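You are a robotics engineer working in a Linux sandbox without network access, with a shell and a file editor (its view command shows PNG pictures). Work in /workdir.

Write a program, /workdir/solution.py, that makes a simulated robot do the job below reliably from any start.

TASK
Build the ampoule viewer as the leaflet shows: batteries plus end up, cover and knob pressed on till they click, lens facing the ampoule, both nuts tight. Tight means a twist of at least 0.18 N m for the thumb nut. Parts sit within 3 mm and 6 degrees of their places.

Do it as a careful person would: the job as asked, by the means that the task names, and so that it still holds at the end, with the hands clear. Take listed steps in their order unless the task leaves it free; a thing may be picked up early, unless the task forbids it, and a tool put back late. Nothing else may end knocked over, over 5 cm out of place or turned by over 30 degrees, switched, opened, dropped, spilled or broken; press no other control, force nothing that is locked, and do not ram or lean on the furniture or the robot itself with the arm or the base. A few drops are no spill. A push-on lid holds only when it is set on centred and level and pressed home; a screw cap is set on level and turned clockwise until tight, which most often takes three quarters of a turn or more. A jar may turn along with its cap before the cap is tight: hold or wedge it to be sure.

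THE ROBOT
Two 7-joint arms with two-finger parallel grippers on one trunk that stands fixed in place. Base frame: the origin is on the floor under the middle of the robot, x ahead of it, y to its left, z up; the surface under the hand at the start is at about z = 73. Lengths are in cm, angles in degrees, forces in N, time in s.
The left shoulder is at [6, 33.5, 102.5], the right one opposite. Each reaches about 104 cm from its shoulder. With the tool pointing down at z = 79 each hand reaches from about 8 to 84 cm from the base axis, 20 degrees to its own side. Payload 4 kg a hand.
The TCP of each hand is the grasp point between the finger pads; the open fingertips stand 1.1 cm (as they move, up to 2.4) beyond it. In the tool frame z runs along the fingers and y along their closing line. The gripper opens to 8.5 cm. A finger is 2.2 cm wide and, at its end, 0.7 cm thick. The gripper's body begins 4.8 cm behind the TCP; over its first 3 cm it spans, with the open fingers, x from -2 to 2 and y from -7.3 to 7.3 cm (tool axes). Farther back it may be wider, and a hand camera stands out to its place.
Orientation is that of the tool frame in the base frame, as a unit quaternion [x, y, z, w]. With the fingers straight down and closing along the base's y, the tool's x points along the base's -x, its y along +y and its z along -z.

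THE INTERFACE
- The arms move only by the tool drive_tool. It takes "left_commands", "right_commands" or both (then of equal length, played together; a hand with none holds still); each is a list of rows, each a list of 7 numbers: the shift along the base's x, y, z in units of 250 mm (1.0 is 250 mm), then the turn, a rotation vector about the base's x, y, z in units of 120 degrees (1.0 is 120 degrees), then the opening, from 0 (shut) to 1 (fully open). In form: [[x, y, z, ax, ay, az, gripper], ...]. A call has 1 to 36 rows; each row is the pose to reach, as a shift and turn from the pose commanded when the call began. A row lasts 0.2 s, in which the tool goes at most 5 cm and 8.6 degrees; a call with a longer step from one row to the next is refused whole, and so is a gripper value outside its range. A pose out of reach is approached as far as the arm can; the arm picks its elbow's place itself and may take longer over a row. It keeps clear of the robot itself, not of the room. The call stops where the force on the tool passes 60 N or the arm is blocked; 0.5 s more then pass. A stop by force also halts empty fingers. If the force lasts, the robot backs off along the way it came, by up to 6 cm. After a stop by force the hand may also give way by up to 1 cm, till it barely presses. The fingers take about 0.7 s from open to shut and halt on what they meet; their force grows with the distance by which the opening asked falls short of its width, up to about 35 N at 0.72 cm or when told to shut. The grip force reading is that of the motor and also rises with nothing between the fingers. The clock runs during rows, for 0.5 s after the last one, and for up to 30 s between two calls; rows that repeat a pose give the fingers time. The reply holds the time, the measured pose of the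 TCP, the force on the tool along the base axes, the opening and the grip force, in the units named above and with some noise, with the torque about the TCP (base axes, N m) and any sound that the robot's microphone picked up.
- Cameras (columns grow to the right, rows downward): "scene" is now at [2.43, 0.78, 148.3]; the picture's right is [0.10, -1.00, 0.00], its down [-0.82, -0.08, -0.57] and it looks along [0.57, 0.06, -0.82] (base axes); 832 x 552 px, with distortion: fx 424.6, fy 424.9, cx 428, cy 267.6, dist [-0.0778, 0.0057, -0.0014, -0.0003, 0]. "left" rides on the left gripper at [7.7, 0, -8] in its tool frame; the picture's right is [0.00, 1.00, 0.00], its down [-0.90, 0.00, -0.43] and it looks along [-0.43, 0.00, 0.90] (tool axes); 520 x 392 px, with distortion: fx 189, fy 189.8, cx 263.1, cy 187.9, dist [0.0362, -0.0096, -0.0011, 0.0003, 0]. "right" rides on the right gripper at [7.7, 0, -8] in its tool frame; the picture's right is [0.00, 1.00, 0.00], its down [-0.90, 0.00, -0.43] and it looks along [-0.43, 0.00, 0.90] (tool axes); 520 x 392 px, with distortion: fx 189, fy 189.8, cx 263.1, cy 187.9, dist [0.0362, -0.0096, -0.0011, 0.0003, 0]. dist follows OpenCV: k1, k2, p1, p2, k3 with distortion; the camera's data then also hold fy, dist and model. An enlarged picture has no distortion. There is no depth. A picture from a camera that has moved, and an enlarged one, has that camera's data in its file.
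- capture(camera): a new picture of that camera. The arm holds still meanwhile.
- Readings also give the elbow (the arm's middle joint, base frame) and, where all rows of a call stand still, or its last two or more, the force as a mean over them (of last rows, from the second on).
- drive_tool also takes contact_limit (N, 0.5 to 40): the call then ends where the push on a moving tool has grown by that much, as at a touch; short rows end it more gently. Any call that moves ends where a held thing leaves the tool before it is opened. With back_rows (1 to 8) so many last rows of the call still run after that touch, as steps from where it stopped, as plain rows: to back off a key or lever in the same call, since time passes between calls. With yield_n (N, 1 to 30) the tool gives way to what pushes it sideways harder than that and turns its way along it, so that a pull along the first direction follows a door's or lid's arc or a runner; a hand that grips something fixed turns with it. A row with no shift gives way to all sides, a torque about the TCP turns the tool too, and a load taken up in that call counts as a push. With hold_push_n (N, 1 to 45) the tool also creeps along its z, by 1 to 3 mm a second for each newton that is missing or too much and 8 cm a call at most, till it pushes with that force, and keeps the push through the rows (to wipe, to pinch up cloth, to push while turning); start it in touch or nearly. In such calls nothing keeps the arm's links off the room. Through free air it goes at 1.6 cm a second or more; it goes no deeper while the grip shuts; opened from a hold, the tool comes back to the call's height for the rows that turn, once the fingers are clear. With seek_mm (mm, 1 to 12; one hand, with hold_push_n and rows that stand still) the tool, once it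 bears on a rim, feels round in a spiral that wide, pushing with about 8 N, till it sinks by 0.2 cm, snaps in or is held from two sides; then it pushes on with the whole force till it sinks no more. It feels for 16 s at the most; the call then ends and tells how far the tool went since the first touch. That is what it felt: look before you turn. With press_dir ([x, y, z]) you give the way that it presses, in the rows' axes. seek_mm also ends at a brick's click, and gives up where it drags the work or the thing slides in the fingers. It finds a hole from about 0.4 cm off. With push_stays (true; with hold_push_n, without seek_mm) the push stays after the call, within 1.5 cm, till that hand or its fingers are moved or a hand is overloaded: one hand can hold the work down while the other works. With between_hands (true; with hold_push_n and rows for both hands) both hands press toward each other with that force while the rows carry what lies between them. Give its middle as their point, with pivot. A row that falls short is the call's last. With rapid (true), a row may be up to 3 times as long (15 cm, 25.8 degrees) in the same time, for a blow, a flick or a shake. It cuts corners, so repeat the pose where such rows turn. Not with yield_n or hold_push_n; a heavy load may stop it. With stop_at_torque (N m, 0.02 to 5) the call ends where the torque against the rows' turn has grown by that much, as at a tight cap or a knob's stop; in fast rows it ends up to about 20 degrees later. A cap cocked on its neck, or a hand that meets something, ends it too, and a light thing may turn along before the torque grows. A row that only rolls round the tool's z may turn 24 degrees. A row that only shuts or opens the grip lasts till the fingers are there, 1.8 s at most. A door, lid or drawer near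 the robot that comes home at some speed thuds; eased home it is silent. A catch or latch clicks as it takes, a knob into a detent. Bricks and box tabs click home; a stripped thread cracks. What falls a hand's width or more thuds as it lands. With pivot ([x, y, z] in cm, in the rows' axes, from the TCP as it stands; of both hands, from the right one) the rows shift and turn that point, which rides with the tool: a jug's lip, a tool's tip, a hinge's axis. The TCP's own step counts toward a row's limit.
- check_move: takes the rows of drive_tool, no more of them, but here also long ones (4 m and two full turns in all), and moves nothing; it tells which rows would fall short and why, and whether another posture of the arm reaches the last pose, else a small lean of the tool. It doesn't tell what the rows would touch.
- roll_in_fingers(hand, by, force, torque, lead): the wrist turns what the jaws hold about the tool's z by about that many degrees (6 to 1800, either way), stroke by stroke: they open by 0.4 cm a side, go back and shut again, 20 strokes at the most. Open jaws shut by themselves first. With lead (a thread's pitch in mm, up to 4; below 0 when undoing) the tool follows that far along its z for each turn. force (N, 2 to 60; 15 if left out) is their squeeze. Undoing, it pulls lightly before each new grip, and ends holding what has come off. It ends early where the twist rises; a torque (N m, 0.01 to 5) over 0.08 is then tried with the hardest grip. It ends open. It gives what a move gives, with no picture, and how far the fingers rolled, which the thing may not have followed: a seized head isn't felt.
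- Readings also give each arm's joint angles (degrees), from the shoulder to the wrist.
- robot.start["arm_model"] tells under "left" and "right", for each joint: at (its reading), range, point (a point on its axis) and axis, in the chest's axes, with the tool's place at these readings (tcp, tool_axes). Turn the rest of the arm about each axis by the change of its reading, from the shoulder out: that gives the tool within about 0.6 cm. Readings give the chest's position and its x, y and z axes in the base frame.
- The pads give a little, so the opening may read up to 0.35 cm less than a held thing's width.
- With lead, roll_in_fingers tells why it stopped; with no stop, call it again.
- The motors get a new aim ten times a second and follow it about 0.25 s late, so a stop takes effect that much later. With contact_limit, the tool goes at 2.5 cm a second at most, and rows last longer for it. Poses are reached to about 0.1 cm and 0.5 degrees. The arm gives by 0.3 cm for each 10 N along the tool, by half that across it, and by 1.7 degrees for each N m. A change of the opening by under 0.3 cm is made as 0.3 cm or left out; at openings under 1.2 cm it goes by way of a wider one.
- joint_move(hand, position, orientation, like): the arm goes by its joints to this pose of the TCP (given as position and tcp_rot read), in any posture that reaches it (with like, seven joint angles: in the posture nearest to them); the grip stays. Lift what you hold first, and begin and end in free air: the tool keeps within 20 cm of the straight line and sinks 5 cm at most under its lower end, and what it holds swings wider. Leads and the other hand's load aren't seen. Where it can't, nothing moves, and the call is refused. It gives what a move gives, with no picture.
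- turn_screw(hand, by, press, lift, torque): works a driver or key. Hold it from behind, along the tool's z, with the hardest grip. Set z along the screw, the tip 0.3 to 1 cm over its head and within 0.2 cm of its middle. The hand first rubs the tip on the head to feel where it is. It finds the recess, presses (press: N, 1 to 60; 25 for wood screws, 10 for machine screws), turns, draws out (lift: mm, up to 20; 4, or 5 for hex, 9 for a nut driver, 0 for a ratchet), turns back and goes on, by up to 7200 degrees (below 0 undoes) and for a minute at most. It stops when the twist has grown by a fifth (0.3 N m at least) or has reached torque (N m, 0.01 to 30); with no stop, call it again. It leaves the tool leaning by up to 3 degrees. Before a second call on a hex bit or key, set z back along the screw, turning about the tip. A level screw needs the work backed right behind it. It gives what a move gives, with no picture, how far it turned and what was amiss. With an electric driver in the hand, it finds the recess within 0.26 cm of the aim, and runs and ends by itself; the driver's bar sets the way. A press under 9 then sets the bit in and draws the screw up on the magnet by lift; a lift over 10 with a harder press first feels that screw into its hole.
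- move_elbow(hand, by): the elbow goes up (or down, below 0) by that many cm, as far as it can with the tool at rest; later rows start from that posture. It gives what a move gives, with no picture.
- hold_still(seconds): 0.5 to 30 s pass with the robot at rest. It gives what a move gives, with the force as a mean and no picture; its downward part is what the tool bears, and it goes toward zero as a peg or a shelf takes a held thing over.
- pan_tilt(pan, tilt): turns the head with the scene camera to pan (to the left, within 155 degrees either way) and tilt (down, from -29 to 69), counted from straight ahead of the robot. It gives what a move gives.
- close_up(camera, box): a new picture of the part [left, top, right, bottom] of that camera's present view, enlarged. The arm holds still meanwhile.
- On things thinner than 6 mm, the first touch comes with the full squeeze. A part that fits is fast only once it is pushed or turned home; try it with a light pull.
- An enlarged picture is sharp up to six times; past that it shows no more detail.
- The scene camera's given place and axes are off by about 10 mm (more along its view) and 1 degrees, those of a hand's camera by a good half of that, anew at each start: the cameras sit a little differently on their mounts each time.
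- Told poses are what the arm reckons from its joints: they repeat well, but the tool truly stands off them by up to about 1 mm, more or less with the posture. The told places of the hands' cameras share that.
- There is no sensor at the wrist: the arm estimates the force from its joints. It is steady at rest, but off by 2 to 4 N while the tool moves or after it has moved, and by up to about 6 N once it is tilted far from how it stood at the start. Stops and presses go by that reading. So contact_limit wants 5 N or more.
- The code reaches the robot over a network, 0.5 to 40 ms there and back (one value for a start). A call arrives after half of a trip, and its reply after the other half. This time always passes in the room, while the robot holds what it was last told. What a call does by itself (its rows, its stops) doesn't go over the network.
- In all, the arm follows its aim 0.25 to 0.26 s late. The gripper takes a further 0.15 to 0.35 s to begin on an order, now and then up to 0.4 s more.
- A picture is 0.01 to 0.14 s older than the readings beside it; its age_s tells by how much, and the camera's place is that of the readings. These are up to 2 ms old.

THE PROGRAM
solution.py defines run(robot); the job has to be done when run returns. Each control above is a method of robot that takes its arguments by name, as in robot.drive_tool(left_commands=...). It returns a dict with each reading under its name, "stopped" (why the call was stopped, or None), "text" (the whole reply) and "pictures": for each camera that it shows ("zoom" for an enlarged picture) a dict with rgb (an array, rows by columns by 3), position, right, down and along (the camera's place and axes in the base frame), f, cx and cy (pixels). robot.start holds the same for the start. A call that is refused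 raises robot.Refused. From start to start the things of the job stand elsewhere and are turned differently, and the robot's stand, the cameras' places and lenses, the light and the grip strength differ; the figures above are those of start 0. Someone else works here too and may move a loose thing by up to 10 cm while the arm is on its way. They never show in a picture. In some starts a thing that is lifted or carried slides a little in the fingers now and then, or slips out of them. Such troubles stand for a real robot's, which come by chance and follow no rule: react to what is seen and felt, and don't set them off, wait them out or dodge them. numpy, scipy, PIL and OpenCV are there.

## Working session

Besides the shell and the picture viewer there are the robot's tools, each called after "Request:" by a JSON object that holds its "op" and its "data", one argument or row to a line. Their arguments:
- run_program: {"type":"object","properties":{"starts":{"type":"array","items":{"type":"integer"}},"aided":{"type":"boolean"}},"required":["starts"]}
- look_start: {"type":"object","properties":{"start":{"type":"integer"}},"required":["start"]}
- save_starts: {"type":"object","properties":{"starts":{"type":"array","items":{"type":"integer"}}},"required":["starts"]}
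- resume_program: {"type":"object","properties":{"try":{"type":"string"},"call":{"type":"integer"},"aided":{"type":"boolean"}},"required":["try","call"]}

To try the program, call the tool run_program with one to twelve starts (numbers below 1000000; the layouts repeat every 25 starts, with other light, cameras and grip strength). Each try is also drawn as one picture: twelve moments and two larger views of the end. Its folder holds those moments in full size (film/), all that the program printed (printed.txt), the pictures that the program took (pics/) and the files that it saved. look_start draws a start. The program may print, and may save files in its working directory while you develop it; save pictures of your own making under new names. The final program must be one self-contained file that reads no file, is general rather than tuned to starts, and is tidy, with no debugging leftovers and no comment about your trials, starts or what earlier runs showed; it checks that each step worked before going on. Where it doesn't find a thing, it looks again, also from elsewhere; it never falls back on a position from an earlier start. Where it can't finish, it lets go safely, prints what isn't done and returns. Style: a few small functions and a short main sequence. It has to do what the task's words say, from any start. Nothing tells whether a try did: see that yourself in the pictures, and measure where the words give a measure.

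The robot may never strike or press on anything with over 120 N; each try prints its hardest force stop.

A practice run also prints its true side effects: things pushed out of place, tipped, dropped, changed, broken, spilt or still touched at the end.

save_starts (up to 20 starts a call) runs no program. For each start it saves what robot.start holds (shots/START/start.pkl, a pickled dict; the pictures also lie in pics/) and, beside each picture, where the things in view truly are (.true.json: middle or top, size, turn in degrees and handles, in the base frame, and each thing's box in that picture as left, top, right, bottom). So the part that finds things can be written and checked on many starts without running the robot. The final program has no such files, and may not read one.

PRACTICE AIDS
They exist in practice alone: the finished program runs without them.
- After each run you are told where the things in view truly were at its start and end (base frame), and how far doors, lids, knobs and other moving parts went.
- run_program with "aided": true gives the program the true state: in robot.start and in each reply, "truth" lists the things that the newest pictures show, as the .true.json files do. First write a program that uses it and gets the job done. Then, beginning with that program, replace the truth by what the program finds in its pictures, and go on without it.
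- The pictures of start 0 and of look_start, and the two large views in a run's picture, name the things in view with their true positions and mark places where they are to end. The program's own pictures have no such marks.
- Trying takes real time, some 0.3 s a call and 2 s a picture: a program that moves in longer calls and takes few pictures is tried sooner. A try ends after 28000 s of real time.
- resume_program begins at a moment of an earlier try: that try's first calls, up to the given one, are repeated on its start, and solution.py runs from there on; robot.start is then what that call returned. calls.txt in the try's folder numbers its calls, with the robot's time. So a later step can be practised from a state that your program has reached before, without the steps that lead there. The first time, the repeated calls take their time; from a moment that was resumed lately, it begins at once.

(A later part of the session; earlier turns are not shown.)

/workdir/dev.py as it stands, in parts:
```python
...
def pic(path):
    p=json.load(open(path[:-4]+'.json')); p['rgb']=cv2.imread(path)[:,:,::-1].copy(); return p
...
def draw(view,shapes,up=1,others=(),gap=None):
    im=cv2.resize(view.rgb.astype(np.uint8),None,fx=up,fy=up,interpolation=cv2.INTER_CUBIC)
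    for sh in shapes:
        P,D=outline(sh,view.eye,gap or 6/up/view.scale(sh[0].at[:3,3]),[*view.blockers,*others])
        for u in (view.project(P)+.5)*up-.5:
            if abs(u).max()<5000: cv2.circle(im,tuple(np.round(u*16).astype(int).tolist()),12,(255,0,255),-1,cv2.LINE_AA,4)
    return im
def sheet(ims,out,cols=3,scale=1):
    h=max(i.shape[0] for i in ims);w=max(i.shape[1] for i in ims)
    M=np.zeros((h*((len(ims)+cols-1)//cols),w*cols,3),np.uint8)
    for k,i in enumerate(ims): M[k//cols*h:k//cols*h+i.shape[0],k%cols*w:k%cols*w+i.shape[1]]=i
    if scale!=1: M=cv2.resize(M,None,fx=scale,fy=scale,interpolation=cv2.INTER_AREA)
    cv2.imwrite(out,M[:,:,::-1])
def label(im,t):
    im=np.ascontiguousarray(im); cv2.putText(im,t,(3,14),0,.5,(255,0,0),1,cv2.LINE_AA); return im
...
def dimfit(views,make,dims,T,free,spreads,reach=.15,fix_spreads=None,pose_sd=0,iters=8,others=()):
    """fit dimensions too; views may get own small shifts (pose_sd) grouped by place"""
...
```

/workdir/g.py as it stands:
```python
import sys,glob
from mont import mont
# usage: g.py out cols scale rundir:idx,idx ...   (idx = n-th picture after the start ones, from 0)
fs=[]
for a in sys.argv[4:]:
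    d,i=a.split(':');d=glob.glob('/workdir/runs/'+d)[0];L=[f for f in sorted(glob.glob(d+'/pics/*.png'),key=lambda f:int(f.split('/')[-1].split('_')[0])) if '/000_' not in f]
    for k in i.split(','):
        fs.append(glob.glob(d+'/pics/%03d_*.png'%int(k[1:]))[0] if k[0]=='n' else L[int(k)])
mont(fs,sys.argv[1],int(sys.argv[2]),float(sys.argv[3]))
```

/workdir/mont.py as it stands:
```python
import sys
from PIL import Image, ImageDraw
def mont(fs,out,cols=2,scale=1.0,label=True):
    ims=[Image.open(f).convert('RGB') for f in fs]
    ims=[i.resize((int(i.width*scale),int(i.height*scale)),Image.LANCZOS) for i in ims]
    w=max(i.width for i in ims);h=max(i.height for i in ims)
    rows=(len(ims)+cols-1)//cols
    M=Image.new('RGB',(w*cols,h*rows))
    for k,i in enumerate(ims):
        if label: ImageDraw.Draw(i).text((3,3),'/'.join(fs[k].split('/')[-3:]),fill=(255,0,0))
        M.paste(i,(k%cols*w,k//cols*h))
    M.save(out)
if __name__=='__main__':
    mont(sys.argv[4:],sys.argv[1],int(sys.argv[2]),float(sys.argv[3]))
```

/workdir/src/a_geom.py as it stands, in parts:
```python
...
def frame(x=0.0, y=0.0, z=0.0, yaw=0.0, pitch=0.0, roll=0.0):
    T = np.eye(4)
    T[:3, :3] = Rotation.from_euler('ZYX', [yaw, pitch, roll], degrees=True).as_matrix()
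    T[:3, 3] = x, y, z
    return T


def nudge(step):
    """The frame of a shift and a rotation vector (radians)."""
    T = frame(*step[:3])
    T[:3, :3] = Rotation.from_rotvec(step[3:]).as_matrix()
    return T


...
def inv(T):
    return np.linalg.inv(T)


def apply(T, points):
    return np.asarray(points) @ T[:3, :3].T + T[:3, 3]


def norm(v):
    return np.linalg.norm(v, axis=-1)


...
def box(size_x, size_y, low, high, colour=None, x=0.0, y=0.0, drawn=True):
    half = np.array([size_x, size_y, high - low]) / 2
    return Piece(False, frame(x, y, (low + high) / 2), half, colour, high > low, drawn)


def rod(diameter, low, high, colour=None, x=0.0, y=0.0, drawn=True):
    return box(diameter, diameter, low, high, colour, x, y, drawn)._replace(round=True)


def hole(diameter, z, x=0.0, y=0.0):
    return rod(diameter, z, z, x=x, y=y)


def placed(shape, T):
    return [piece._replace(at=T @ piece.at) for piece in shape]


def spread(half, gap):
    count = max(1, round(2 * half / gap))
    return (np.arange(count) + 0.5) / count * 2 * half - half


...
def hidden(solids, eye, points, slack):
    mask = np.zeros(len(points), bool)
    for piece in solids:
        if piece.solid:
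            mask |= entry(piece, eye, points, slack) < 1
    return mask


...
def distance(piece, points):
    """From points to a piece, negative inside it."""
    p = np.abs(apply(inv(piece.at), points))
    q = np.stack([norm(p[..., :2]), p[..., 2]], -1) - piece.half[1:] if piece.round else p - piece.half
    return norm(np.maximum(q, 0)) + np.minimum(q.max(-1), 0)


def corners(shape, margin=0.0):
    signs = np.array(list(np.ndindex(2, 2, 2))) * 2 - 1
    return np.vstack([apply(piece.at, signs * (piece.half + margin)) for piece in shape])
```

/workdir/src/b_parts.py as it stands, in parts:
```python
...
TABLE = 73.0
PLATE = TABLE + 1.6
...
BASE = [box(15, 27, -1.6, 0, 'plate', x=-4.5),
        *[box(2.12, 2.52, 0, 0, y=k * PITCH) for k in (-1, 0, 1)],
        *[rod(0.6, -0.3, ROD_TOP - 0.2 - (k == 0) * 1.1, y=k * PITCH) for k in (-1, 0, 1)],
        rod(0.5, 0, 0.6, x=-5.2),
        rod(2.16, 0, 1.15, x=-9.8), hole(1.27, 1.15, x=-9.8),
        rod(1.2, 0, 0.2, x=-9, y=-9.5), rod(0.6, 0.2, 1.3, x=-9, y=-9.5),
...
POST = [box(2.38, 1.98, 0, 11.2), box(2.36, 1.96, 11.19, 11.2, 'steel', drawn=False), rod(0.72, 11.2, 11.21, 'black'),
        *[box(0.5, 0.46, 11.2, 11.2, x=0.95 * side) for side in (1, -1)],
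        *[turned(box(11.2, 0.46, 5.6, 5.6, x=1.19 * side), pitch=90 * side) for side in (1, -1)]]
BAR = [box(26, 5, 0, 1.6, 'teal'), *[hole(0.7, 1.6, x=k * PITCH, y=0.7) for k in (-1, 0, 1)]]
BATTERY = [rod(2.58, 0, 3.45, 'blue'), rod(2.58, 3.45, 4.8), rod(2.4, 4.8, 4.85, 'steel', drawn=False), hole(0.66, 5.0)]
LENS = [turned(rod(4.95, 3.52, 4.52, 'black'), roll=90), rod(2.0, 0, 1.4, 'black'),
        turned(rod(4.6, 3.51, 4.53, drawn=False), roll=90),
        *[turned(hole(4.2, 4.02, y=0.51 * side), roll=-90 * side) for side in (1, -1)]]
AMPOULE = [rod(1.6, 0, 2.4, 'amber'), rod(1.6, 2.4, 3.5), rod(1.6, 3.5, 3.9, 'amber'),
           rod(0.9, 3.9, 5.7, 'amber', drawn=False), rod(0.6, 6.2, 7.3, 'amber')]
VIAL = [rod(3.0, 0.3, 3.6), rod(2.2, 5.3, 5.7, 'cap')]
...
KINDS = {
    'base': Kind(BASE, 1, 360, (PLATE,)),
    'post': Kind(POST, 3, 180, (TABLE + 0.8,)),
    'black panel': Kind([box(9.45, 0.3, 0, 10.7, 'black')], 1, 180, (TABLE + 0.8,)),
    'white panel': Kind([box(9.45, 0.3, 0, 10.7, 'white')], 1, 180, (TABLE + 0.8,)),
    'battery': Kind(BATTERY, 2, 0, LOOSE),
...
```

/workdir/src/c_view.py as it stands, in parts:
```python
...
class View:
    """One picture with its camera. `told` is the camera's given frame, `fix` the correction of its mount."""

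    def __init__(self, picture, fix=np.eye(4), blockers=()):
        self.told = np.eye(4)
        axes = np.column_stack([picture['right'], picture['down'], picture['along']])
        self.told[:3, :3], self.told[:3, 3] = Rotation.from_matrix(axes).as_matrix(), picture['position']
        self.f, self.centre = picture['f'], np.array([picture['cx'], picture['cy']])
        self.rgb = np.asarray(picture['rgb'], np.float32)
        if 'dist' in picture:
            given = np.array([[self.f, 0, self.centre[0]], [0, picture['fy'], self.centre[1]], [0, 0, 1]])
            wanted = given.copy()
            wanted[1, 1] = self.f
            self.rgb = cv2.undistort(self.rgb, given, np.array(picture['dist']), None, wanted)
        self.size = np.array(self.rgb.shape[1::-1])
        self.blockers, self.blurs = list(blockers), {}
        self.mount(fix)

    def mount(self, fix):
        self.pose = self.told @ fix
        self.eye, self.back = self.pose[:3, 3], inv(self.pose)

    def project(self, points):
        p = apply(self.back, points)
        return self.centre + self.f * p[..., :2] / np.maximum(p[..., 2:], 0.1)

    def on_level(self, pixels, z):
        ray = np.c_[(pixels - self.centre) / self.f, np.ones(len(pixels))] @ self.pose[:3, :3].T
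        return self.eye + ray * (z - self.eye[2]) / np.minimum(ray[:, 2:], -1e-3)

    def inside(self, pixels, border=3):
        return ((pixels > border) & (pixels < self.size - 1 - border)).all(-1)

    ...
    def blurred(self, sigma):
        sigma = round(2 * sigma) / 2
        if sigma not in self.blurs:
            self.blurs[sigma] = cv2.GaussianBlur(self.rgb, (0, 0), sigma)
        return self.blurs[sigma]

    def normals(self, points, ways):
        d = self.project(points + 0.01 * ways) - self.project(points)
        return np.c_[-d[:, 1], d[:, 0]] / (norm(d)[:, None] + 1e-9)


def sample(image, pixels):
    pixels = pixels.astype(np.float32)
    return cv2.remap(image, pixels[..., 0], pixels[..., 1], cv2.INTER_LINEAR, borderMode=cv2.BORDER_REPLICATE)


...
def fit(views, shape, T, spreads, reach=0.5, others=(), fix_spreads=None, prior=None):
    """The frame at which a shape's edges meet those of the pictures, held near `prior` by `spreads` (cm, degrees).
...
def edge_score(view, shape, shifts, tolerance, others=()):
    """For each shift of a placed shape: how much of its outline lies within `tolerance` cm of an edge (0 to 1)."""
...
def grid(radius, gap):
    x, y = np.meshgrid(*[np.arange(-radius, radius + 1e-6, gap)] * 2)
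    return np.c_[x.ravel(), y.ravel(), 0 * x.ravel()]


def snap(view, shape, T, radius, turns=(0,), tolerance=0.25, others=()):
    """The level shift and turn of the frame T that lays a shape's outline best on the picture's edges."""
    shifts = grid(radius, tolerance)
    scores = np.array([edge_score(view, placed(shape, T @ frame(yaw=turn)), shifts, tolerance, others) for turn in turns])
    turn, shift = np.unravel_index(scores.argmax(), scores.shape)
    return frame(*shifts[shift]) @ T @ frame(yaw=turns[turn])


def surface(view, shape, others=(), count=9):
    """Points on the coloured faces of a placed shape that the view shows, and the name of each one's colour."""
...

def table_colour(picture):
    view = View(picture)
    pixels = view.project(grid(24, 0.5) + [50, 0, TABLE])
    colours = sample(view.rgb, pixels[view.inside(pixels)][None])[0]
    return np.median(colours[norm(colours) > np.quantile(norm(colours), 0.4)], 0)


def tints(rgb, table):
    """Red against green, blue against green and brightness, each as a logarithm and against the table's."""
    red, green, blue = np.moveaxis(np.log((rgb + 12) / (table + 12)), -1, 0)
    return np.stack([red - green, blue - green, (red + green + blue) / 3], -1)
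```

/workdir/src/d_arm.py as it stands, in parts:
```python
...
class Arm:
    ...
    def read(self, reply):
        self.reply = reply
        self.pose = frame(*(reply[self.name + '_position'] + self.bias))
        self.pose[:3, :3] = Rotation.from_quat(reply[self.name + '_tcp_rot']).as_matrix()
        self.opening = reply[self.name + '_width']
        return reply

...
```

```bash
cd /workdir && cat >> dev.py <<'E'
NAMES={'dimmer knob':'knob','thumb nut':'nut','white panel':'white panel','lamp bar':'bar','spinner cup':'cup','test ampoule':'ampoule','grooved post':'post','battery cover':'cover','lens stalk':'stalk','black panel':'black panel','battery':'battery','magnifying lens':'lens','parts holder':'holder'}
def truth(s):
    out=[]
    for f in sorted(glob.glob(f'/workdir/shots/{s}/pics/*.true.json')):
        for t in json.load(open(f))['things']:
            T=frame(*t['centre'][:2],t['foot_top_z'][0],t['yaw']);n=NAMES[t['name']]
            if n in KINDS and not any(n==m and norm((T-U)[:3,3])<.3 for m,U in out): out.append((n,T))
    return out
def pics(d):
    d=glob.glob('/workdir/runs/'+d)[0]
    return [f for f in sorted(glob.glob(d+'/pics/*.png'),key=lambda f:int(f.split('/')[-1].split('_')[0])) if '/000_' not in f]
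def data(s):
    L=pics(f'00[78]_start{s}'); return [pic(f) for f in L]
def startpic(s,cam): return pic(glob.glob(f'/workdir/runs/00[78]_start{s}/pics/000_{cam}.png')[0])
def SHOW(T):
    e = Rotation.from_matrix(T[:3, :3]).as_euler('ZYX', degrees=True)
    return '(%.2f %.2f %.2f | %.1f %.1f %.1f)' % (*T[:3, 3], *e)
def LOG(*a): print(*a)
def crop(view,shapes,size=150,margin=1.0):
    px=view.project(corners(shapes[0],margin));c=(px.min(0)+px.max(0))/2;h=(px.max(0)-px.min(0)).max()/2
    v=View.__new__(View);v.__dict__.update(view.__dict__);k=size/2/h
    v.rgb=cv2.warpAffine(view.rgb,np.array([[k,0,size/2-k*c[0]],[0,k,size/2-k*c[1]]]),(size,size),flags=cv2.INTER_CUBIC).clip(0,255)
    v.f=view.f*k;v.centre=(view.centre-c)*k+size/2;v.size=np.array([size,size]);return draw(v,shapes)
E
cat > t4.py <<'E'
exec(open('dev.py').read())
S=[0,2,3,4,5,6,7,8,9,10];stats={};fixes={};ims=[]
for s in S:
    P=data(s);tab=table_colour(P[0]);V=[View(p) for p in P[1:8]];tr=truth(s)
    # scene fix from the truth: joint fit of all parts
    shape=[pc for n,T in tr for pc in placed(KINDS[n].shape,T)]
    best=[]
    for n,T in tr:
        v=min(V[:6],key=lambda v:norm((v.project(T[:3,3]+[0,0,2])-v.size/2)/v.size))
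        t=snap(v,KINDS[n].shape,T,3.5,tolerance=.25);t=fit([v],KINDS[n].shape,t,[.5,.5,0,0,0,0],.4)
        best.append((v,T,t))
    from scipy.optimize import least_squares
    def res(x):
        o=[]
        for v,T,t in best:
            a=apply(v.back,t[:3,3]+[0,0,2]);b=apply(inv(v.told@nudge(x)),T[:3,3]+[0,0,2]);o+=list((a[:2]/a[2]-b[:2]/b[2])*90)
        return np.r_[o,x*[.1,.1,.1,6,6,6]]
    r=least_squares(res,np.zeros(6),loss='cauchy',f_scale=.15);fix=nudge(r.x);fixes[s]=fix
    print(s,tab,SHOW(fix),np.median(abs(r.fun)).round(2))
    for v in V: v.mount(fix)
    for (n,T),(v,_,_) in zip(tr,best):
        oth=[pc for m,U in tr if U is not T for pc in placed(KINDS[m].shape,U)]
        t=fit([v],KINDS[n].shape,T,[.1,.1,0,0,0,0],.2,oth)
        p,nm=surface(v,placed(KINDS[n].shape,t),oth)
        if len(p):
            c=tints(sample(v.blurred(1),v.project(p)[None])[0],tab)
            for k in set(nm): stats.setdefault((n,k),[]).append((s,c[nm==k]))
pickle.dump((stats,fixes),open('stats.pkl','wb'))
for k,l in sorted(stats.items()):
    a=np.vstack([c for _,c in l]);q=np.quantile(a,[.1,.5,.9],axis=0);m=np.array([np.median(c,0) for _,c in l])
    print('%-22s'%' '.join(k),' | '.join('%5.2f %5.2f %5.2f (%5.2f %5.2f)'%(*q[:,i],m[:,i].min(),m[:,i].max()) for i in range(3)))
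E
time python3 t4.py
```

```text
0 [205.479 185.246 159.893] (0.02 0.06 0.25 | -0.1 0.0 0.5) 0.02
2 [220.82  204.761 182.503] (0.06 0.71 -0.66 | -0.1 0.2 0.5) 0.04
3 [206.007 198.534 172.455] (0.12 -0.13 0.46 | 0.6 0.0 -0.7) 0.05
4 [231.271 214.093 188.37 ] (-0.22 0.70 2.53 | 0.4 0.3 -0.8) 0.03
5 [168.537 152.799 127.969] (-1.52 0.58 0.03 | -0.8 0.5 0.1) 0.08
6 [172.183 167.226 160.734] (0.86 0.29 0.02 | -0.1 0.0 0.3) 0.04
7 [243.801 225.188 201.065] (-0.51 0.50 -0.38 | -0.3 -0.6 -0.1) 0.04
8 [254.601 254.454 243.369] (-0.40 0.68 0.09 | 1.4 0.3 -0.1) 0.04
9 [156.088 154.285 140.745] (0.69 -0.11 0.40 | -0.1 0.3 -0.4) 0.04
10 [169.103 164.138 157.286] (0.11 0.57 0.38 | 0.0 -0.1 -0.2) 0.03
ampoule amber           0.19  0.34  0.38 ( 0.31  0.38) | -0.60 -0.50 -0.23 (-0.53 -0.43) | -1.26 -1.01 -0.68 (-1.13 -0.94)
bar teal               -0.62 -0.55 -0.35 (-0.57 -0.53) |  0.04  0.09  0.10 ( 0.06  0.10) | -0.80 -0.66 -0.56 (-0.73 -0.59)
battery blue           -0.29 -0.22 -0.13 (-0.30 -0.15) |  0.18  0.28  0.34 ( 0.20  0.34) | -0.96 -0.77 -0.53 (-0.93 -0.56)
battery steel          -0.07 -0.06 -0.04 (-0.08 -0.01) |  0.09  0.13  0.14 ( 0.07  0.15) | -0.50 -0.29 -0.02 (-0.51  0.08)
black panel black      -0.09 -0.06  0.18 (-0.09 -0.05) | -0.18  0.11  0.14 ( 0.09  0.13) | -1.66 -1.52 -0.92 (-1.66 -1.43)
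cover black            -0.10 -0.08 -0.02 (-0.08 -0.03) |  0.03  0.13  0.15 ( 0.10  0.14) | -1.28 -0.96 -0.75 (-1.02 -0.74)
cup yellow              0.10  0.14  0.19 ( 0.00  0.16) | -1.02 -0.77 -0.57 (-0.82 -0.58) | -1.09 -0.58 -0.17 (-0.78 -0.27)
knob red                0.57  0.69  0.83 ( 0.62  0.80) | -0.05  0.00  0.06 (-0.05  0.07) | -1.08 -0.66 -0.43 (-0.77 -0.43)
lens black             -0.12 -0.07 -0.02 (-0.11 -0.03) |  0.04  0.11  0.15 ( 0.06  0.15) | -1.47 -1.18 -0.86 (-1.32 -1.05)
nut yellow              0.15  0.18  0.24 ( 0.04  0.23) | -0.87 -0.81 -0.68 (-0.85 -0.57) | -0.87 -0.72 -0.27 (-0.87 -0.10)
post black             -0.13 -0.10 -0.05 (-0.16 -0.00) |  0.10  0.14  0.18 (-0.01  0.20) | -1.95 -1.72 -1.32 (-1.92 -0.25)
post steel             -0.07 -0.06 -0.02 (-0.07  0.00) |  0.05  0.12  0.14 (-0.01  0.14) | -0.42 -0.12 -0.02 (-0.33  0.17)
stalk steel            -0.07 -0.07 -0.02 (-0.07 -0.02) |  0.08  0.13  0.14 ( 0.08  0.14) | -0.43 -0.34 -0.10 (-0.43 -0.10)
white panel white      -0.08 -0.06  0.17 (-0.09 -0.03) | -0.15  0.07  0.11 ( 0.05  0.11) | -0.66 -0.25 -0.16 (-0.33 -0.15)
real	0m20.930s
user	0m18.594s
sys	0m0.666s
```

```bash
cd /workdir && rm -f m1.png && python3 g.py m1.png 3 0.62 008_start7:1,4,0 008_start4:1,4,0 008_start8:1,4,0 && echo ok
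```

```text
ok
```

View /workdir/m1.png

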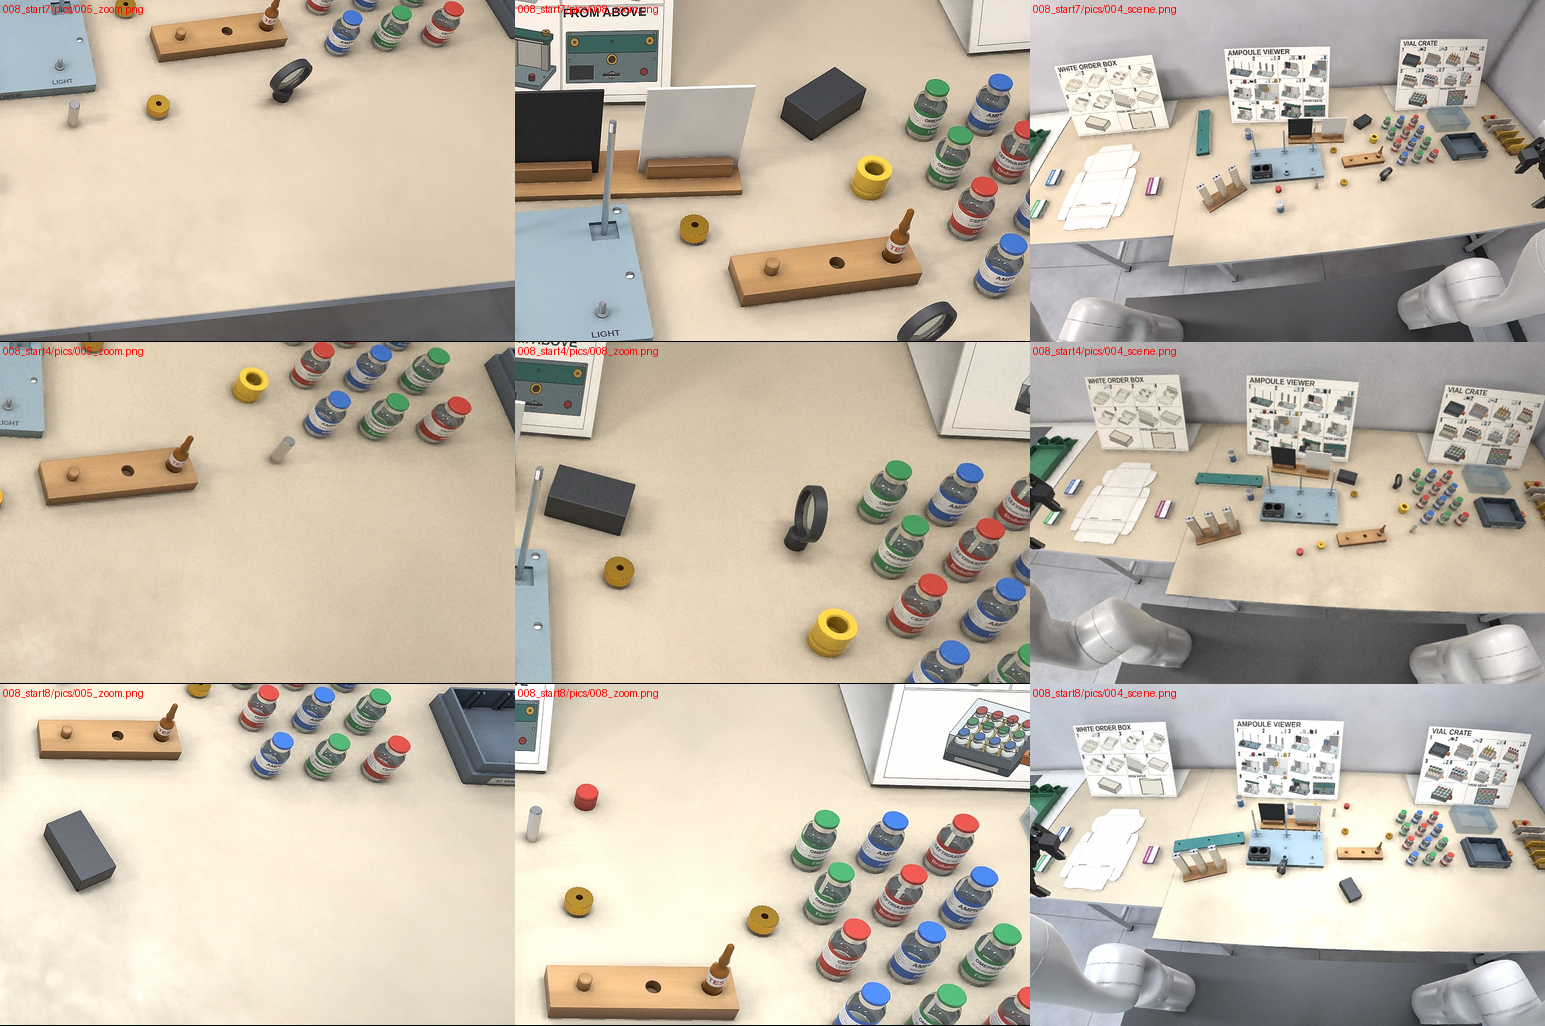

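```bash
cd /workdir && cat > t5.py <<'E'
exec(open('dev.py').read())
stats,fixes=pickle.load(open('stats.pkl','rb'))
s=4;P=data(s);v=View(P[4],fixes[s]);tab=table_colour(P[0])
k=1/.62
def px(x,y): return np.array([[(x-515)*k,(y-342)*k]])
cap=px(898,470);foot=px(884,512)
for h in (5.5,6,6.5,7): print(h,v.on_level(cap,73+h))
print(v.on_level(foot,73))
mk=lambda d:[rod(d['D'],0.15,d['h']),rod(d['c'],d['H']-.35,d['H'])]
T=frame(*v.on_level(cap,79.2)[0,:2],73)
d,T,_,_=dimfit([v],mk,dict(D=3.6,h=4,c=2.3,H=6.2),T,['D','c','H'],[.5,.5,0,0,0,0],.3)
ims=[crop(v,[placed(mk(d),T)],400)]
for nm,(x,y) in dict(g=(898,470),b=(969,473),r=(988,528),plate=(525,640)).items(): print(nm,tints(sample(v.rgb,px(x,y)[None])[0],tab))
for s in [0,2,3,4,5,6,7,8,9,10]:
    P=data(s);w=View(P[0],fixes[s]);c=sample(w.rgb,w.project(grid(24,.5)*[1,1.8,1]+[54,0,73])[None])[0]
    ok=(c.max(1)<250)&(c[:,0]>c[:,2])&(norm(c)>.8*np.median(norm(c)));t=np.median(c[ok],0)
    V=[View(p,fixes[s]) for p in P[1:8]];amp=[T for n,T in truth(s) if n=='ampoule'][0]
    b=V[6];tt=tints(b.blurred(1),t).reshape(-1,3);pl=tt[(tt[:,1]-tt[:,0]>.22)&(tt[:,2]>-.6)]
    wd=tt[(tt[:,0]>.12)&(tt[:,0]<.4)&(tt[:,1]<-.1)&(tt[:,1]>-.45)]
    print(s,table_colour(P[0]).round(),t.round(),ok.mean().round(2),'plate',np.quantile(pl,[.1,.5,.9],axis=0).T.round(2).tolist(),'wood',np.median(wd,0).round(2))
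sheet(ims,'m1.png',1)
E
rm -f m1.png; python3 t5.py
```

```text
5.5 [[ 69.75  -41.653  78.5  ]]
6 [[ 69.257 -41.338  79.   ]]
6.5 [[ 68.765 -41.022  79.5  ]]
7 [[ 68.272 -40.706  80.   ]]
[[ 69.697 -42.646  73.   ]]
rms px 0.758 mean w 0.52
{'D': (2.957 ±0.043), 'c': (2.32 ±0.05), 'H': (6.379 ±0.053)}
g [[-0.771 -0.325 -0.658]]
b [[-0.568  0.612 -0.564]]
r [[ 0.891  0.008 -0.7  ]]
plate [[-0.176  0.168 -0.124]]
0 [205. 185. 160.] [201. 180. 154.] 0.71 plate [[-0.2, -0.19, -0.18], [0.17, 0.17, 0.18], [-0.41, -0.18, -0.13]] wood [ 0.19 -0.22 -0.61]
2 [221. 205. 183.] [215. 197. 174.] 0.7 plate [[-0.19, -0.18, -0.17], [0.16, 0.17, 0.18], [-0.41, -0.14, -0.11]] wood [ 0.18 -0.23 -0.58]
3 [206. 199. 172.] [204. 196. 170.] 0.73 plate [[-0.2, -0.19, -0.17], [0.16, 0.17, 0.18], [-0.44, -0.17, -0.12]] wood [ 0.19 -0.23 -0.66]
4 [231. 214. 188.] [219. 201. 175.] 0.72 plate [[-0.2, -0.19, -0.17], [0.12, 0.17, 0.18], [-0.52, -0.09, -0.06]] wood [ 0.2  -0.25 -0.61]
5 [169. 153. 128.] [169. 152. 125.] 0.7 plate [[-0.2, -0.19, -0.18], [0.16, 0.18, 0.18], [-0.45, -0.13, -0.1]] wood [ 0.19 -0.22 -0.67]
6 [172. 167. 161.] [161. 156. 147.] 0.71 plate [[-0.21, -0.2, -0.19], [0.12, 0.17, 0.18], [-0.54, -0.12, -0.08]] wood [ 0.19 -0.23 -0.54]
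7 [244. 225. 201.] [238. 218. 192.] 0.7 plate [[-0.2, -0.19, -0.18], [0.17, 0.17, 0.18], [-0.42, -0.14, -0.12]] wood [ 0.18 -0.22 -0.65]
8 [255. 254. 243.] [237. 225. 207.] 0.12 plate [[-0.22, -0.19, -0.18], [0.11, 0.16, 0.17], [-0.49, -0.07, -0.02]] wood [ 0.17 -0.22 -0.5 ]
9 [156. 154. 141.] [154. 152. 136.] 0.65 plate [[-0.51, -0.19, -0.17], [0.11, 0.17, 0.18], [-0.56, -0.13, -0.07]] wood [ 0.18 -0.21 -0.59]
10 [169. 164. 157.] [166. 161. 153.] 0.7 plate [[-0.21, -0.2, -0.18], [0.15, 0.17, 0.18], [-0.48, -0.12, -0.09]] wood [ 0.19 -0.22 -0.58]
```

View /workdir/m1.png

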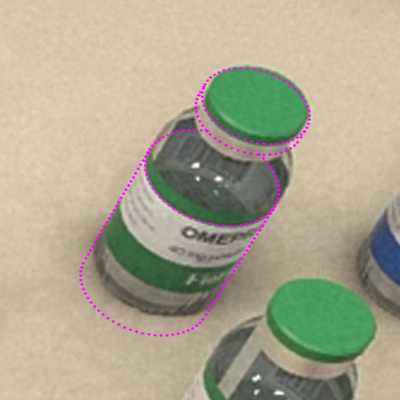

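```bash
cd /workdir && python3 - <<'E'
import re
p='src/b_parts.py';s=open(p).read()
s=s[:s.index('VIAL =')]+'''VIAL = [rod(3.0, 0.1, 3.3), rod(3.0, 3.3, 4.3, drawn=False), rod(2.3, 5.45, 5.75, 'cap')]

# shape; how many there are; the angle after which it looks the same again (0: round); its foot's height in its rack
Kind = namedtuple('Kind', 'shape count period rise')
KINDS = {
    'base': Kind(BASE, 1, 360, PLATE - TABLE),
    'post': Kind(POST, 3, 180, 0.8),
    'black panel': Kind([box(9.45, 0.3, 0, 10.7, 'black')], 1, 180, 0.8),
    'white panel': Kind([box(9.45, 0.3, 0, 10.7, 'white')], 1, 180, 0.8),
    'battery': Kind(BATTERY, 2, 0, 0),
    'cover': Kind([box(7.18, 4.18, 0, 2.75, 'black')], 1, 180, 0),
    'knob': Kind([rod(2.16, 0, 1.75, 'red')], 1, 0, 0),
    'cup': Kind([rod(3.18, 0, 2.8, 'yellow'), hole(1.95, 2.8)], 1, 0, 0),
    'stalk': Kind([rod(1.2, 0, 3.9), rod(1.0, 3.99, 4.0, 'steel')], 1, 0, 0),
    'ampoule': Kind(AMPOULE, 1, 0, 0.4),
    'lens': Kind(LENS, 1, 180, 0),
    'bar': Kind(BAR, 1, 360, 0),
    'nut': Kind([rod(2.52, 0.3, 1.5, 'yellow'), hole(0.64, 1.5)], 2, 0, 0),
    'block': Kind([box(16, 4.44, 0, 2, 'wood'), hole(1.3, 2), rod(1.1, 2, 2.9, x=-6)], 1, 360, 0),
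    'vial': Kind(VIAL, 20, 0, 0),
}

# The tints that count as a colour: from (red, blue, brightness) to (red, blue, brightness).
COLOURS = {
    'amber': [(0.2, -0.75, -1.6, 0.5, -0.28, -0.5)],
    'black': [(-0.18, 0.0, -3, 0.03, 0.22, -0.65)],
    'blue': [(-0.42, 0.17, -1.3, -0.12, 0.5, -0.3)],
    'plate': [(-0.26, 0.11, -0.7, -0.15, 0.24, 0.2)],
    'red': [(0.45, -0.18, -1.5, 1.2, 0.18, 0)],
    'steel': [(-0.12, 0.07, -0.7, 0.0, 0.18, 0.3)],
    'table': [(-0.04, -0.1, -0.8, 0.06, 0.03, 0.3), (-0.08, 0, 0.09, 0, 0.1, 0.4)],
    'teal': [(-0.8, -0.03, -1.2, -0.38, 0.2, -0.2)],
    'white': [(-0.12, 0.05, -0.6, 0.0, 0.16, 0.3)],
    'wood': [(0.12, -0.36, -1.3, 0.3, -0.13, 0)],
    'yellow': [(-0.05, -1.4, -1.4, 0.3, -0.45, 0.2)]}
COLOURS['cap'] = COLOURS['red'] + [(-1.1, -0.5, -1.1, -0.5, -0.15, 0), (-0.8, 0.4, -1, -0.35, 0.9, 0.1)]
COLOURS['ground'] = COLOURS['table'] + COLOURS['plate'] + COLOURS['wood']
'''
open(p,'w').write(s)
p='src/c_view.py';s=open(p).read()
s=s.replace('''    def __init__(self, picture, fix=np.eye(4), blockers=()):''','''    def __init__(self, picture, fix=np.eye(4), table=None):''')
s=s.replace("self.blockers, self.blurs = list(blockers), {}","self.table, self.blockers, self.blurs, self.masks = table, [], {}, {}")
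s=s.replace('''    def normals(self''','''    def mask(self, colour):
        """How well each pixel has a colour, by its red and blue against green and its brightness against the table's."""
        if colour not in self.masks:
            red, green, blue = cv2.split(np.log((self.blurred(1) + 12) / np.float32(self.table + 12)))
            tint = np.dstack([red - green, blue - green, (red + green + blue) / 3])
            misses = [(np.maximum(np.float32(r[:3]) - tint, tint - np.float32(r[3:])) * np.float32([25, 25, 6])).max(2)
                      for r in COLOURS[colour]]
            self.masks[colour] = np.clip(1 - np.min(misses, 0), 0, 1)
        return self.masks[colour]

    def normals(self''')
s=s[:s.index('def table_colour')]+'''def table_colour(picture):
    view = View(picture)
    pixels = view.project(grid(24, 0.5) * [1, 1.8, 1] + [54, 0, TABLE])
    colours = sample(view.rgb, pixels[view.inside(pixels)][None])[0]
    lit = norm(colours) > 0.8 * np.median(norm(colours))
    plain = lit & (colours.max(1) < 250) & (colours[:, 0] > colours[:, 2])
    return np.median(colours[plain if plain.sum() > 100 else lit], 0)
'''
open(p,'w').write(s)
E
cat > src/c_wfind.py <<'E'


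# ---------------------------------------------------------------- finding things

class Thing:
    def __init__(self, kind, pose, rating=1.0):
        self.kind, self.pose, self.rating = kind, pose, rating
        self.fitted = False

    @property
    def shape(self):
        return placed(KINDS[self.kind].shape, self.pose)

    def overlaps(self, other):
        return any(distance(piece, np.array([p.at[:3, 3] for p in b.shape])).min() < 0.3
                   for a, b in ((self, other), (other, self)) for piece in a.shape if piece.solid)


def colour_score(view, points, names, shifts):
    """For each shift of some points: how well the picture has their colours there (0 to 1)."""
    scores = []
    for name in set(names):
        pixels = view.project(points[names == name] + shifts[:, None])
        seen = view.inside(pixels)
        scores.append((sample(view.mask(name), pixels) * seen).sum(1) / np.maximum(seen.sum(1), 0.6 * seen.shape[1]))
    return np.mean(scores, 0) if scores else np.zeros(len(shifts))


def surroundings(view, shape, others):
    """Points on the ground round a placed shape that the view shows."""
    angle = spread(np.pi, 0.25)
    ring = np.c_[np.cos(angle), np.sin(angle), 0 * angle]
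    ring /= (norm(ring) if shape[0].round else np.abs(ring).max(1))[:, None]
    points = apply(shape[0].at, ring * (shape[0].half + 0.7) - [0, 0, shape[0].half[2]])
    return points[~hidden([*shape, *view.blockers, *others], view.eye, points, 0.25)]


def likeness(view, shape, shifts, tolerance, others=()):
    """For each shift of a placed shape: how well its colours, its outline and its surroundings agree with a view."""
    score = colour_score(view, *surface(view, shape, others, 6), shifts)
    good = score > 0.3
    score[~good] = 0
    if good.any():
        ring = surroundings(view, shape, others)
        ground = colour_score(view, ring, np.full(len(ring), 'ground'), shifts[good]) if len(ring) else 0.5
        score[good] *= edge_score(view, shape, shifts[good], tolerance, others) * (0.4 + 0.6 * ground)
    return score


def rate(view, shape, others=()):
    return likeness(view, shape, np.zeros((1, 3)), 0.06, others)[0]


def search(view, name, places, others=(), most=2):
    """The likeliest things of a kind that stand on the given places of the ground."""
    kind, middle = KINDS[name], places.mean(0)
    turns = np.arange(0, min(kind.period, 180) or 1, 10 if kind.shape[0].half.max() > 4 else 15)
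    scores = np.array([likeness(view, placed(kind.shape, frame(*middle + [0, 0, kind.rise], turn)), places - middle, 0.3)
                       for turn in turns])
    found = []
    while len(found) < most and scores.max() > 0.12:
        turn, place = np.unravel_index(scores.argmax(), scores.shape)
        scores[:, norm(places - places[place]) < max(kind.shape[0].half[:2].max(), 1.5)] = 0
        options = []
        for flip in range(0, kind.period or 1, 180):
            T = frame(*places[place] + [0, 0, kind.rise], turns[turn] + flip)
            T = fit([view], kind.shape, T, [0.5, 0.5, 0, 0, 0, 8 * bool(kind.period)], 0.4, others)
            options.append(Thing(name, T, rate(view, placed(kind.shape, T), others)))
        found.append(max(options, key=lambda thing: thing.rating))
    return found
E
cat > t6.py <<'E'
exec(open('dev.py').read())
stats,fixes=pickle.load(open('stats.pkl','rb'))
ims=[];B={}
for s in [0,2,3,4,5,6,7,8,9,10]:
    P=data(s);tab=table_colour(P[0]);w=View(P[0],fixes[s],tab);t=time.time()
    f=[th for y in (-15,20) for th in search(w,'base',grid(18,.75)+[58,y,73],most=1)]
    b=max(f,key=lambda t:t.rating);B[s]=b.pose
    print(s,[(SHOW(th.pose),round(float(th.rating),2)) for th in f],round(time.time()-t,1))
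    ims.append(crop(w,[b.shape],300,2))
pickle.dump(B,open('bases.pkl','wb'))
sheet(ims,'m1.png',5)
E
rm -f m1.png; python3 t6.py
```

```text
0 [('(52.89 -8.12 74.60 | 169.2 0.0 -0.0)', 0.15), ('(58.84 7.59 74.60 | 0.0 -0.0 0.0)', 0.8)] 1.6
2 [('(75.73 -5.43 74.60 | 100.1 0.0 0.0)', 0.1), ('(58.84 7.61 74.60 | 0.0 -0.0 0.0)', 0.8)] 1.6
3 [('(63.94 -2.43 74.60 | -0.1 -0.0 0.0)', 0.76), ('(66.38 1.81 74.60 | 20.3 -0.0 -0.0)', 0.27)] 1.6
4 [('(58.87 2.64 74.60 | 0.0 -0.0 0.0)', 0.76), ('(58.87 2.63 74.60 | 0.0 -0.0 0.0)', 0.76)] 1.6
5 [('(58.81 2.54 74.60 | -0.0 -0.0 0.0)', 0.8), ('(58.81 2.54 74.60 | -0.0 -0.0 0.0)', 0.8)] 1.7
6 [('(58.85 -2.46 74.60 | 0.0 -0.0 0.0)', 0.79), ('(61.75 5.63 74.60 | 39.7 0.0 -0.0)', 0.21)] 1.7
7 [('(63.91 -2.39 74.60 | -0.0 -0.0 0.0)', 0.77), ('(65.58 1.86 74.60 | 21.5 0.0 0.0)', 0.25)] 1.6
8 [('(57.23 3.17 74.60 | 29.8 -0.0 -0.0)', 0.13), ('(58.89 7.57 74.60 | -0.1 -0.0 0.0)', 0.78)] 1.6
9 [('(58.85 12.62 74.60 | -0.0 -0.0 0.0)', 0.8)] 1.5
10 [('(58.93 2.59 74.60 | -0.0 -0.0 0.0)', 0.8), ('(58.93 2.58 74.60 | -0.0 -0.0 0.0)', 0.8)] 1.6
```

View /workdir/m1.png

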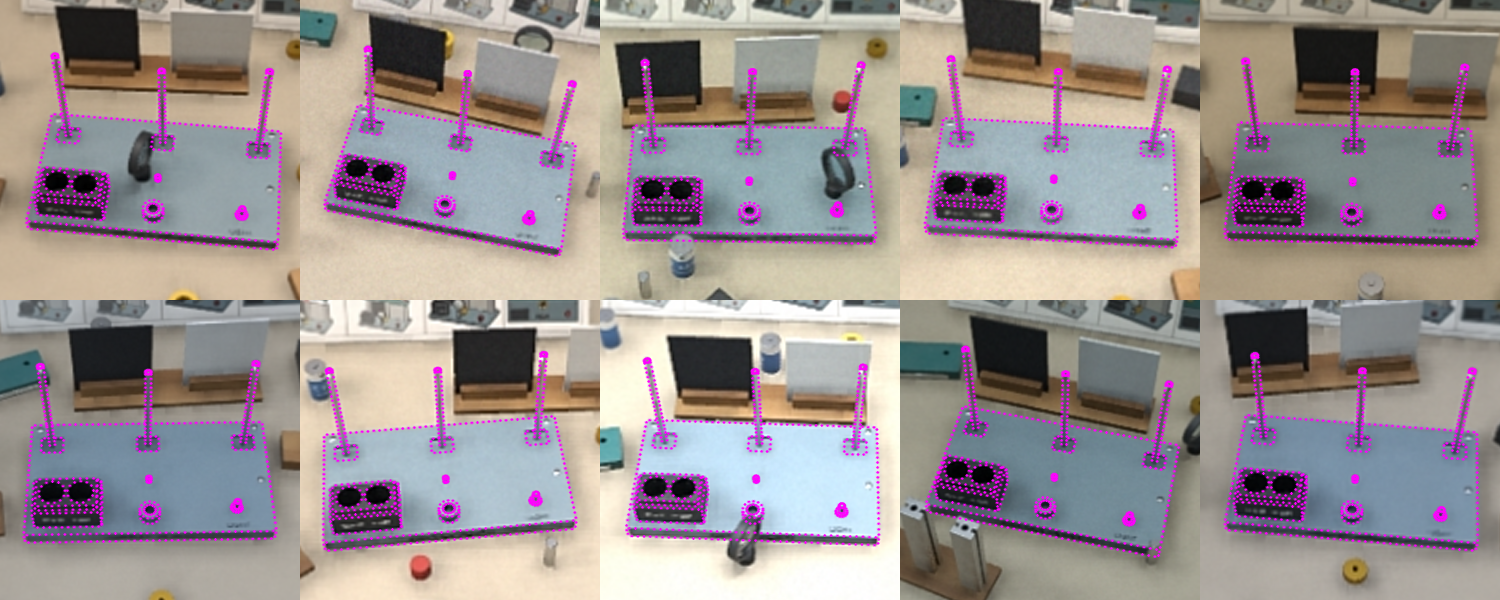

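```bash
cd /workdir && sed -i 's/turns = np.arange(0, min(kind.period, 180) or 1,/turns = np.arange(0, kind.period or 1,/' src/c_wfind.py && cat > t7.py <<'E'
exec(open('dev.py').read())
stats,fixes=pickle.load(open('stats.pkl','rb'));B=pickle.load(open('bases.pkl','rb'))
out={}
for s in eval(sys.argv[1]):
    P=data(s);tab=table_colour(P[0]);base=Thing('base',B[s]);t=time.time();tr=truth(s);C=[]
    for p,(x,y) in zip(P[1:7],[(x,y) for x in (41,70) for y in (-29,5,39)]):
        v=View(p,fixes[s],tab);pl=grid(17,.5)*[.88,1,1]+[x,y,73]
        pl[distance(base.shape[0],pl+[0,0,.8])<0,2]=PLATE
        for n in KINDS:
            if n!='base': C+=search(v,n,pl,base.shape,min(KINDS[n].count+1,12))
    out[s]=C;line=[]
    for n in KINDS:
        if n=='base':continue
        c=[th for th in C if th.kind==n];T=[T for m,T in tr if m==n]
        ok=lambda th,T:norm((th.pose-T)[:2,3])<.6
        if T:
            tv=[max([th.rating for th in c if ok(th,U)],default=0) for U in T];fv=max([th.rating for th in c if not any(ok(th,U) for U in T)],default=0)
            line.append('%s %s/%d'%(n[:5],','.join('%d'%(100*a) for a in tv),100*fv))
        else: line.append('%s %s'%(n[:5],','.join('%d'%(100*th.rating) for th in sorted(c,key=lambda t:-t.rating)[:(3 if n=='block' else 40):(1 if n=='block' else 4)])))
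    print(s,'%.0fs'%(time.time()-t),' '.join(line),flush=True)
pickle.dump(out,open('cands%s.pkl'%sys.argv[2],'wb'))
E
export OMP_NUM_THREADS=1 OPENBLAS_NUM_THREADS=1; (python3 t7.py [0,2,3,4,5] a > a.txt & python3 t7.py [6,7,8,9,10] b > b.txt; wait); cat a.txt b.txt
```

```text
0 31s post 72,51,69/52 black 71/20 white 48/30 batte 69,62/17 cover 98/54 knob 98/35 cup 76/14 stalk 78/55 ampou 57/9 lens 0/45 bar 75/19 nut 89,78/35 block 58,32,31 vial 83,78,70,8
2 31s post 63,64,64/35 black 52/25 white 55/28 batte 0,72/23 cover 90/42 knob 97/38 cup 0/20 stalk 76/51 ampou 62/21 lens 0/38 bar 81/9 nut 89,86/9 block 62,33,26 vial 80,78,70,12
3 32s post 0,63,68/29 black 62/25 white 0/72 batte 70,61/24 cover 94/52 knob 95/19 cup 85/16 stalk 73/55 ampou 65/24 lens 62/45 bar 84/16 nut 84,87/31 block 64,24,24 vial 77,72,10
4 30s post 72,53,52/51 black 59/23 white 48/27 batte 64,72/30 cover 99/47 knob 91/30 cup 86/17 stalk 57/54 ampou 62/21 lens 40/41 bar 76/34 nut 75,87/39 block 63,28,27 vial 81,25
5 31s post 60,76,0/36 black 82/23 white 49/36 batte 61,46/22 cover 98/51 knob 0/27 cup 82/17 stalk 0/51 ampou 59/22 lens 72/37 bar 77/26 nut 84/34 block 68,29,29 vial 76,32
6 32s post 69,72,52/42 black 53/18 white 0/36 batte 0,59/25 cover 91/53 knob 94/0 cup 90/17 stalk 77/56 ampou 61/21 lens 32/47 bar 83/6 nut 89,86/35 block 65,28,23 vial 74,30,2
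7 31s post 73,61,65/38 black 57/32 white 46/39 batte 71,65/26 cover 93/65 knob 96/22 cup 86/14 stalk 73/51 ampou 63/19 lens 62/56 bar 29/9 nut 77,89/38 block 71,58,24 vial 78,37,5
8 31s post 68,51,71/36 black 54/23 white 41/29 batte 62,73/22 cover 79/53 knob 98/36 cup 0/14 stalk 76/48 ampou 61/17 lens 64/50 bar 75/34 nut 84,77/22 block 65,23,22 vial 80,79,75,11
9 32s post 60,60,73/35 black 67/44 white 54/27 batte 72,69/25 cover 98/55 knob 97/32 cup 88/24 stalk 0/57 ampou 61/21 lens 59/61 bar 82/19 nut 89,49/36 block 64,31,30 vial 81,77,74,66,18
10 30s post 0,55,58/39 black 70/48 white 0/43 batte 62,59/29 cover 92/59 knob 94/32 cup 80/16 stalk 80/63 ampou 63/22 lens 69/44 bar 33/7 nut 87,88/32 block 75,28,24 vial 75,25
```

```bash
cd /workdir && cat > t8.py <<'E'
exec(open('dev.py').read())
stats,fixes=pickle.load(open('stats.pkl','rb'));B=pickle.load(open('bases.pkl','rb'))
C={**pickle.load(open('candsa.pkl','rb')),**pickle.load(open('candsb.pkl','rb'))};ims=[]
for s,n in [(0,'lens'),(0,'post'),(3,'post'),(3,'white panel'),(4,'lens'),(4,'stalk'),(4,'post'),(5,'post'),(5,'knob'),(5,'stalk'),(6,'white panel'),(6,'lens'),(7,'bar'),(9,'stalk'),(9,'lens'),(10,'post'),(10,'white panel'),(10,'bar')]:
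    P=data(s);V=[View(p,fixes[s]) for p in P[1:7]];T=[T for m,T in truth(s) if m==n];c=[t for t in C[s] if t.kind==n]
    tv=[max([th.rating for th in c if norm((th.pose-U)[:2,3])<.6],default=0) for U in T];U=T[int(np.argmin(tv))]
    f=max([th for th in c if not any(norm((th.pose-U)[:2,3])<.6 for U in T)],key=lambda t:t.rating)
    for W,tx in ((U,'true %.2f'%min(tv)),(f.pose,'false %.2f'%f.rating)):
        v=min(V,key=lambda v:abs((v.project(W[:3,3]+[0,0,2])-v.size/2)/v.size).max())
        ims.append(label(crop(v,[placed(KINDS[n].shape,W)],170,1.5),f'{s} {n[:5]} {tx}'))
sheet(ims,'m1.png',8)
E
rm -f m1.png; python3 t8.py
```

```text
(no output)
```

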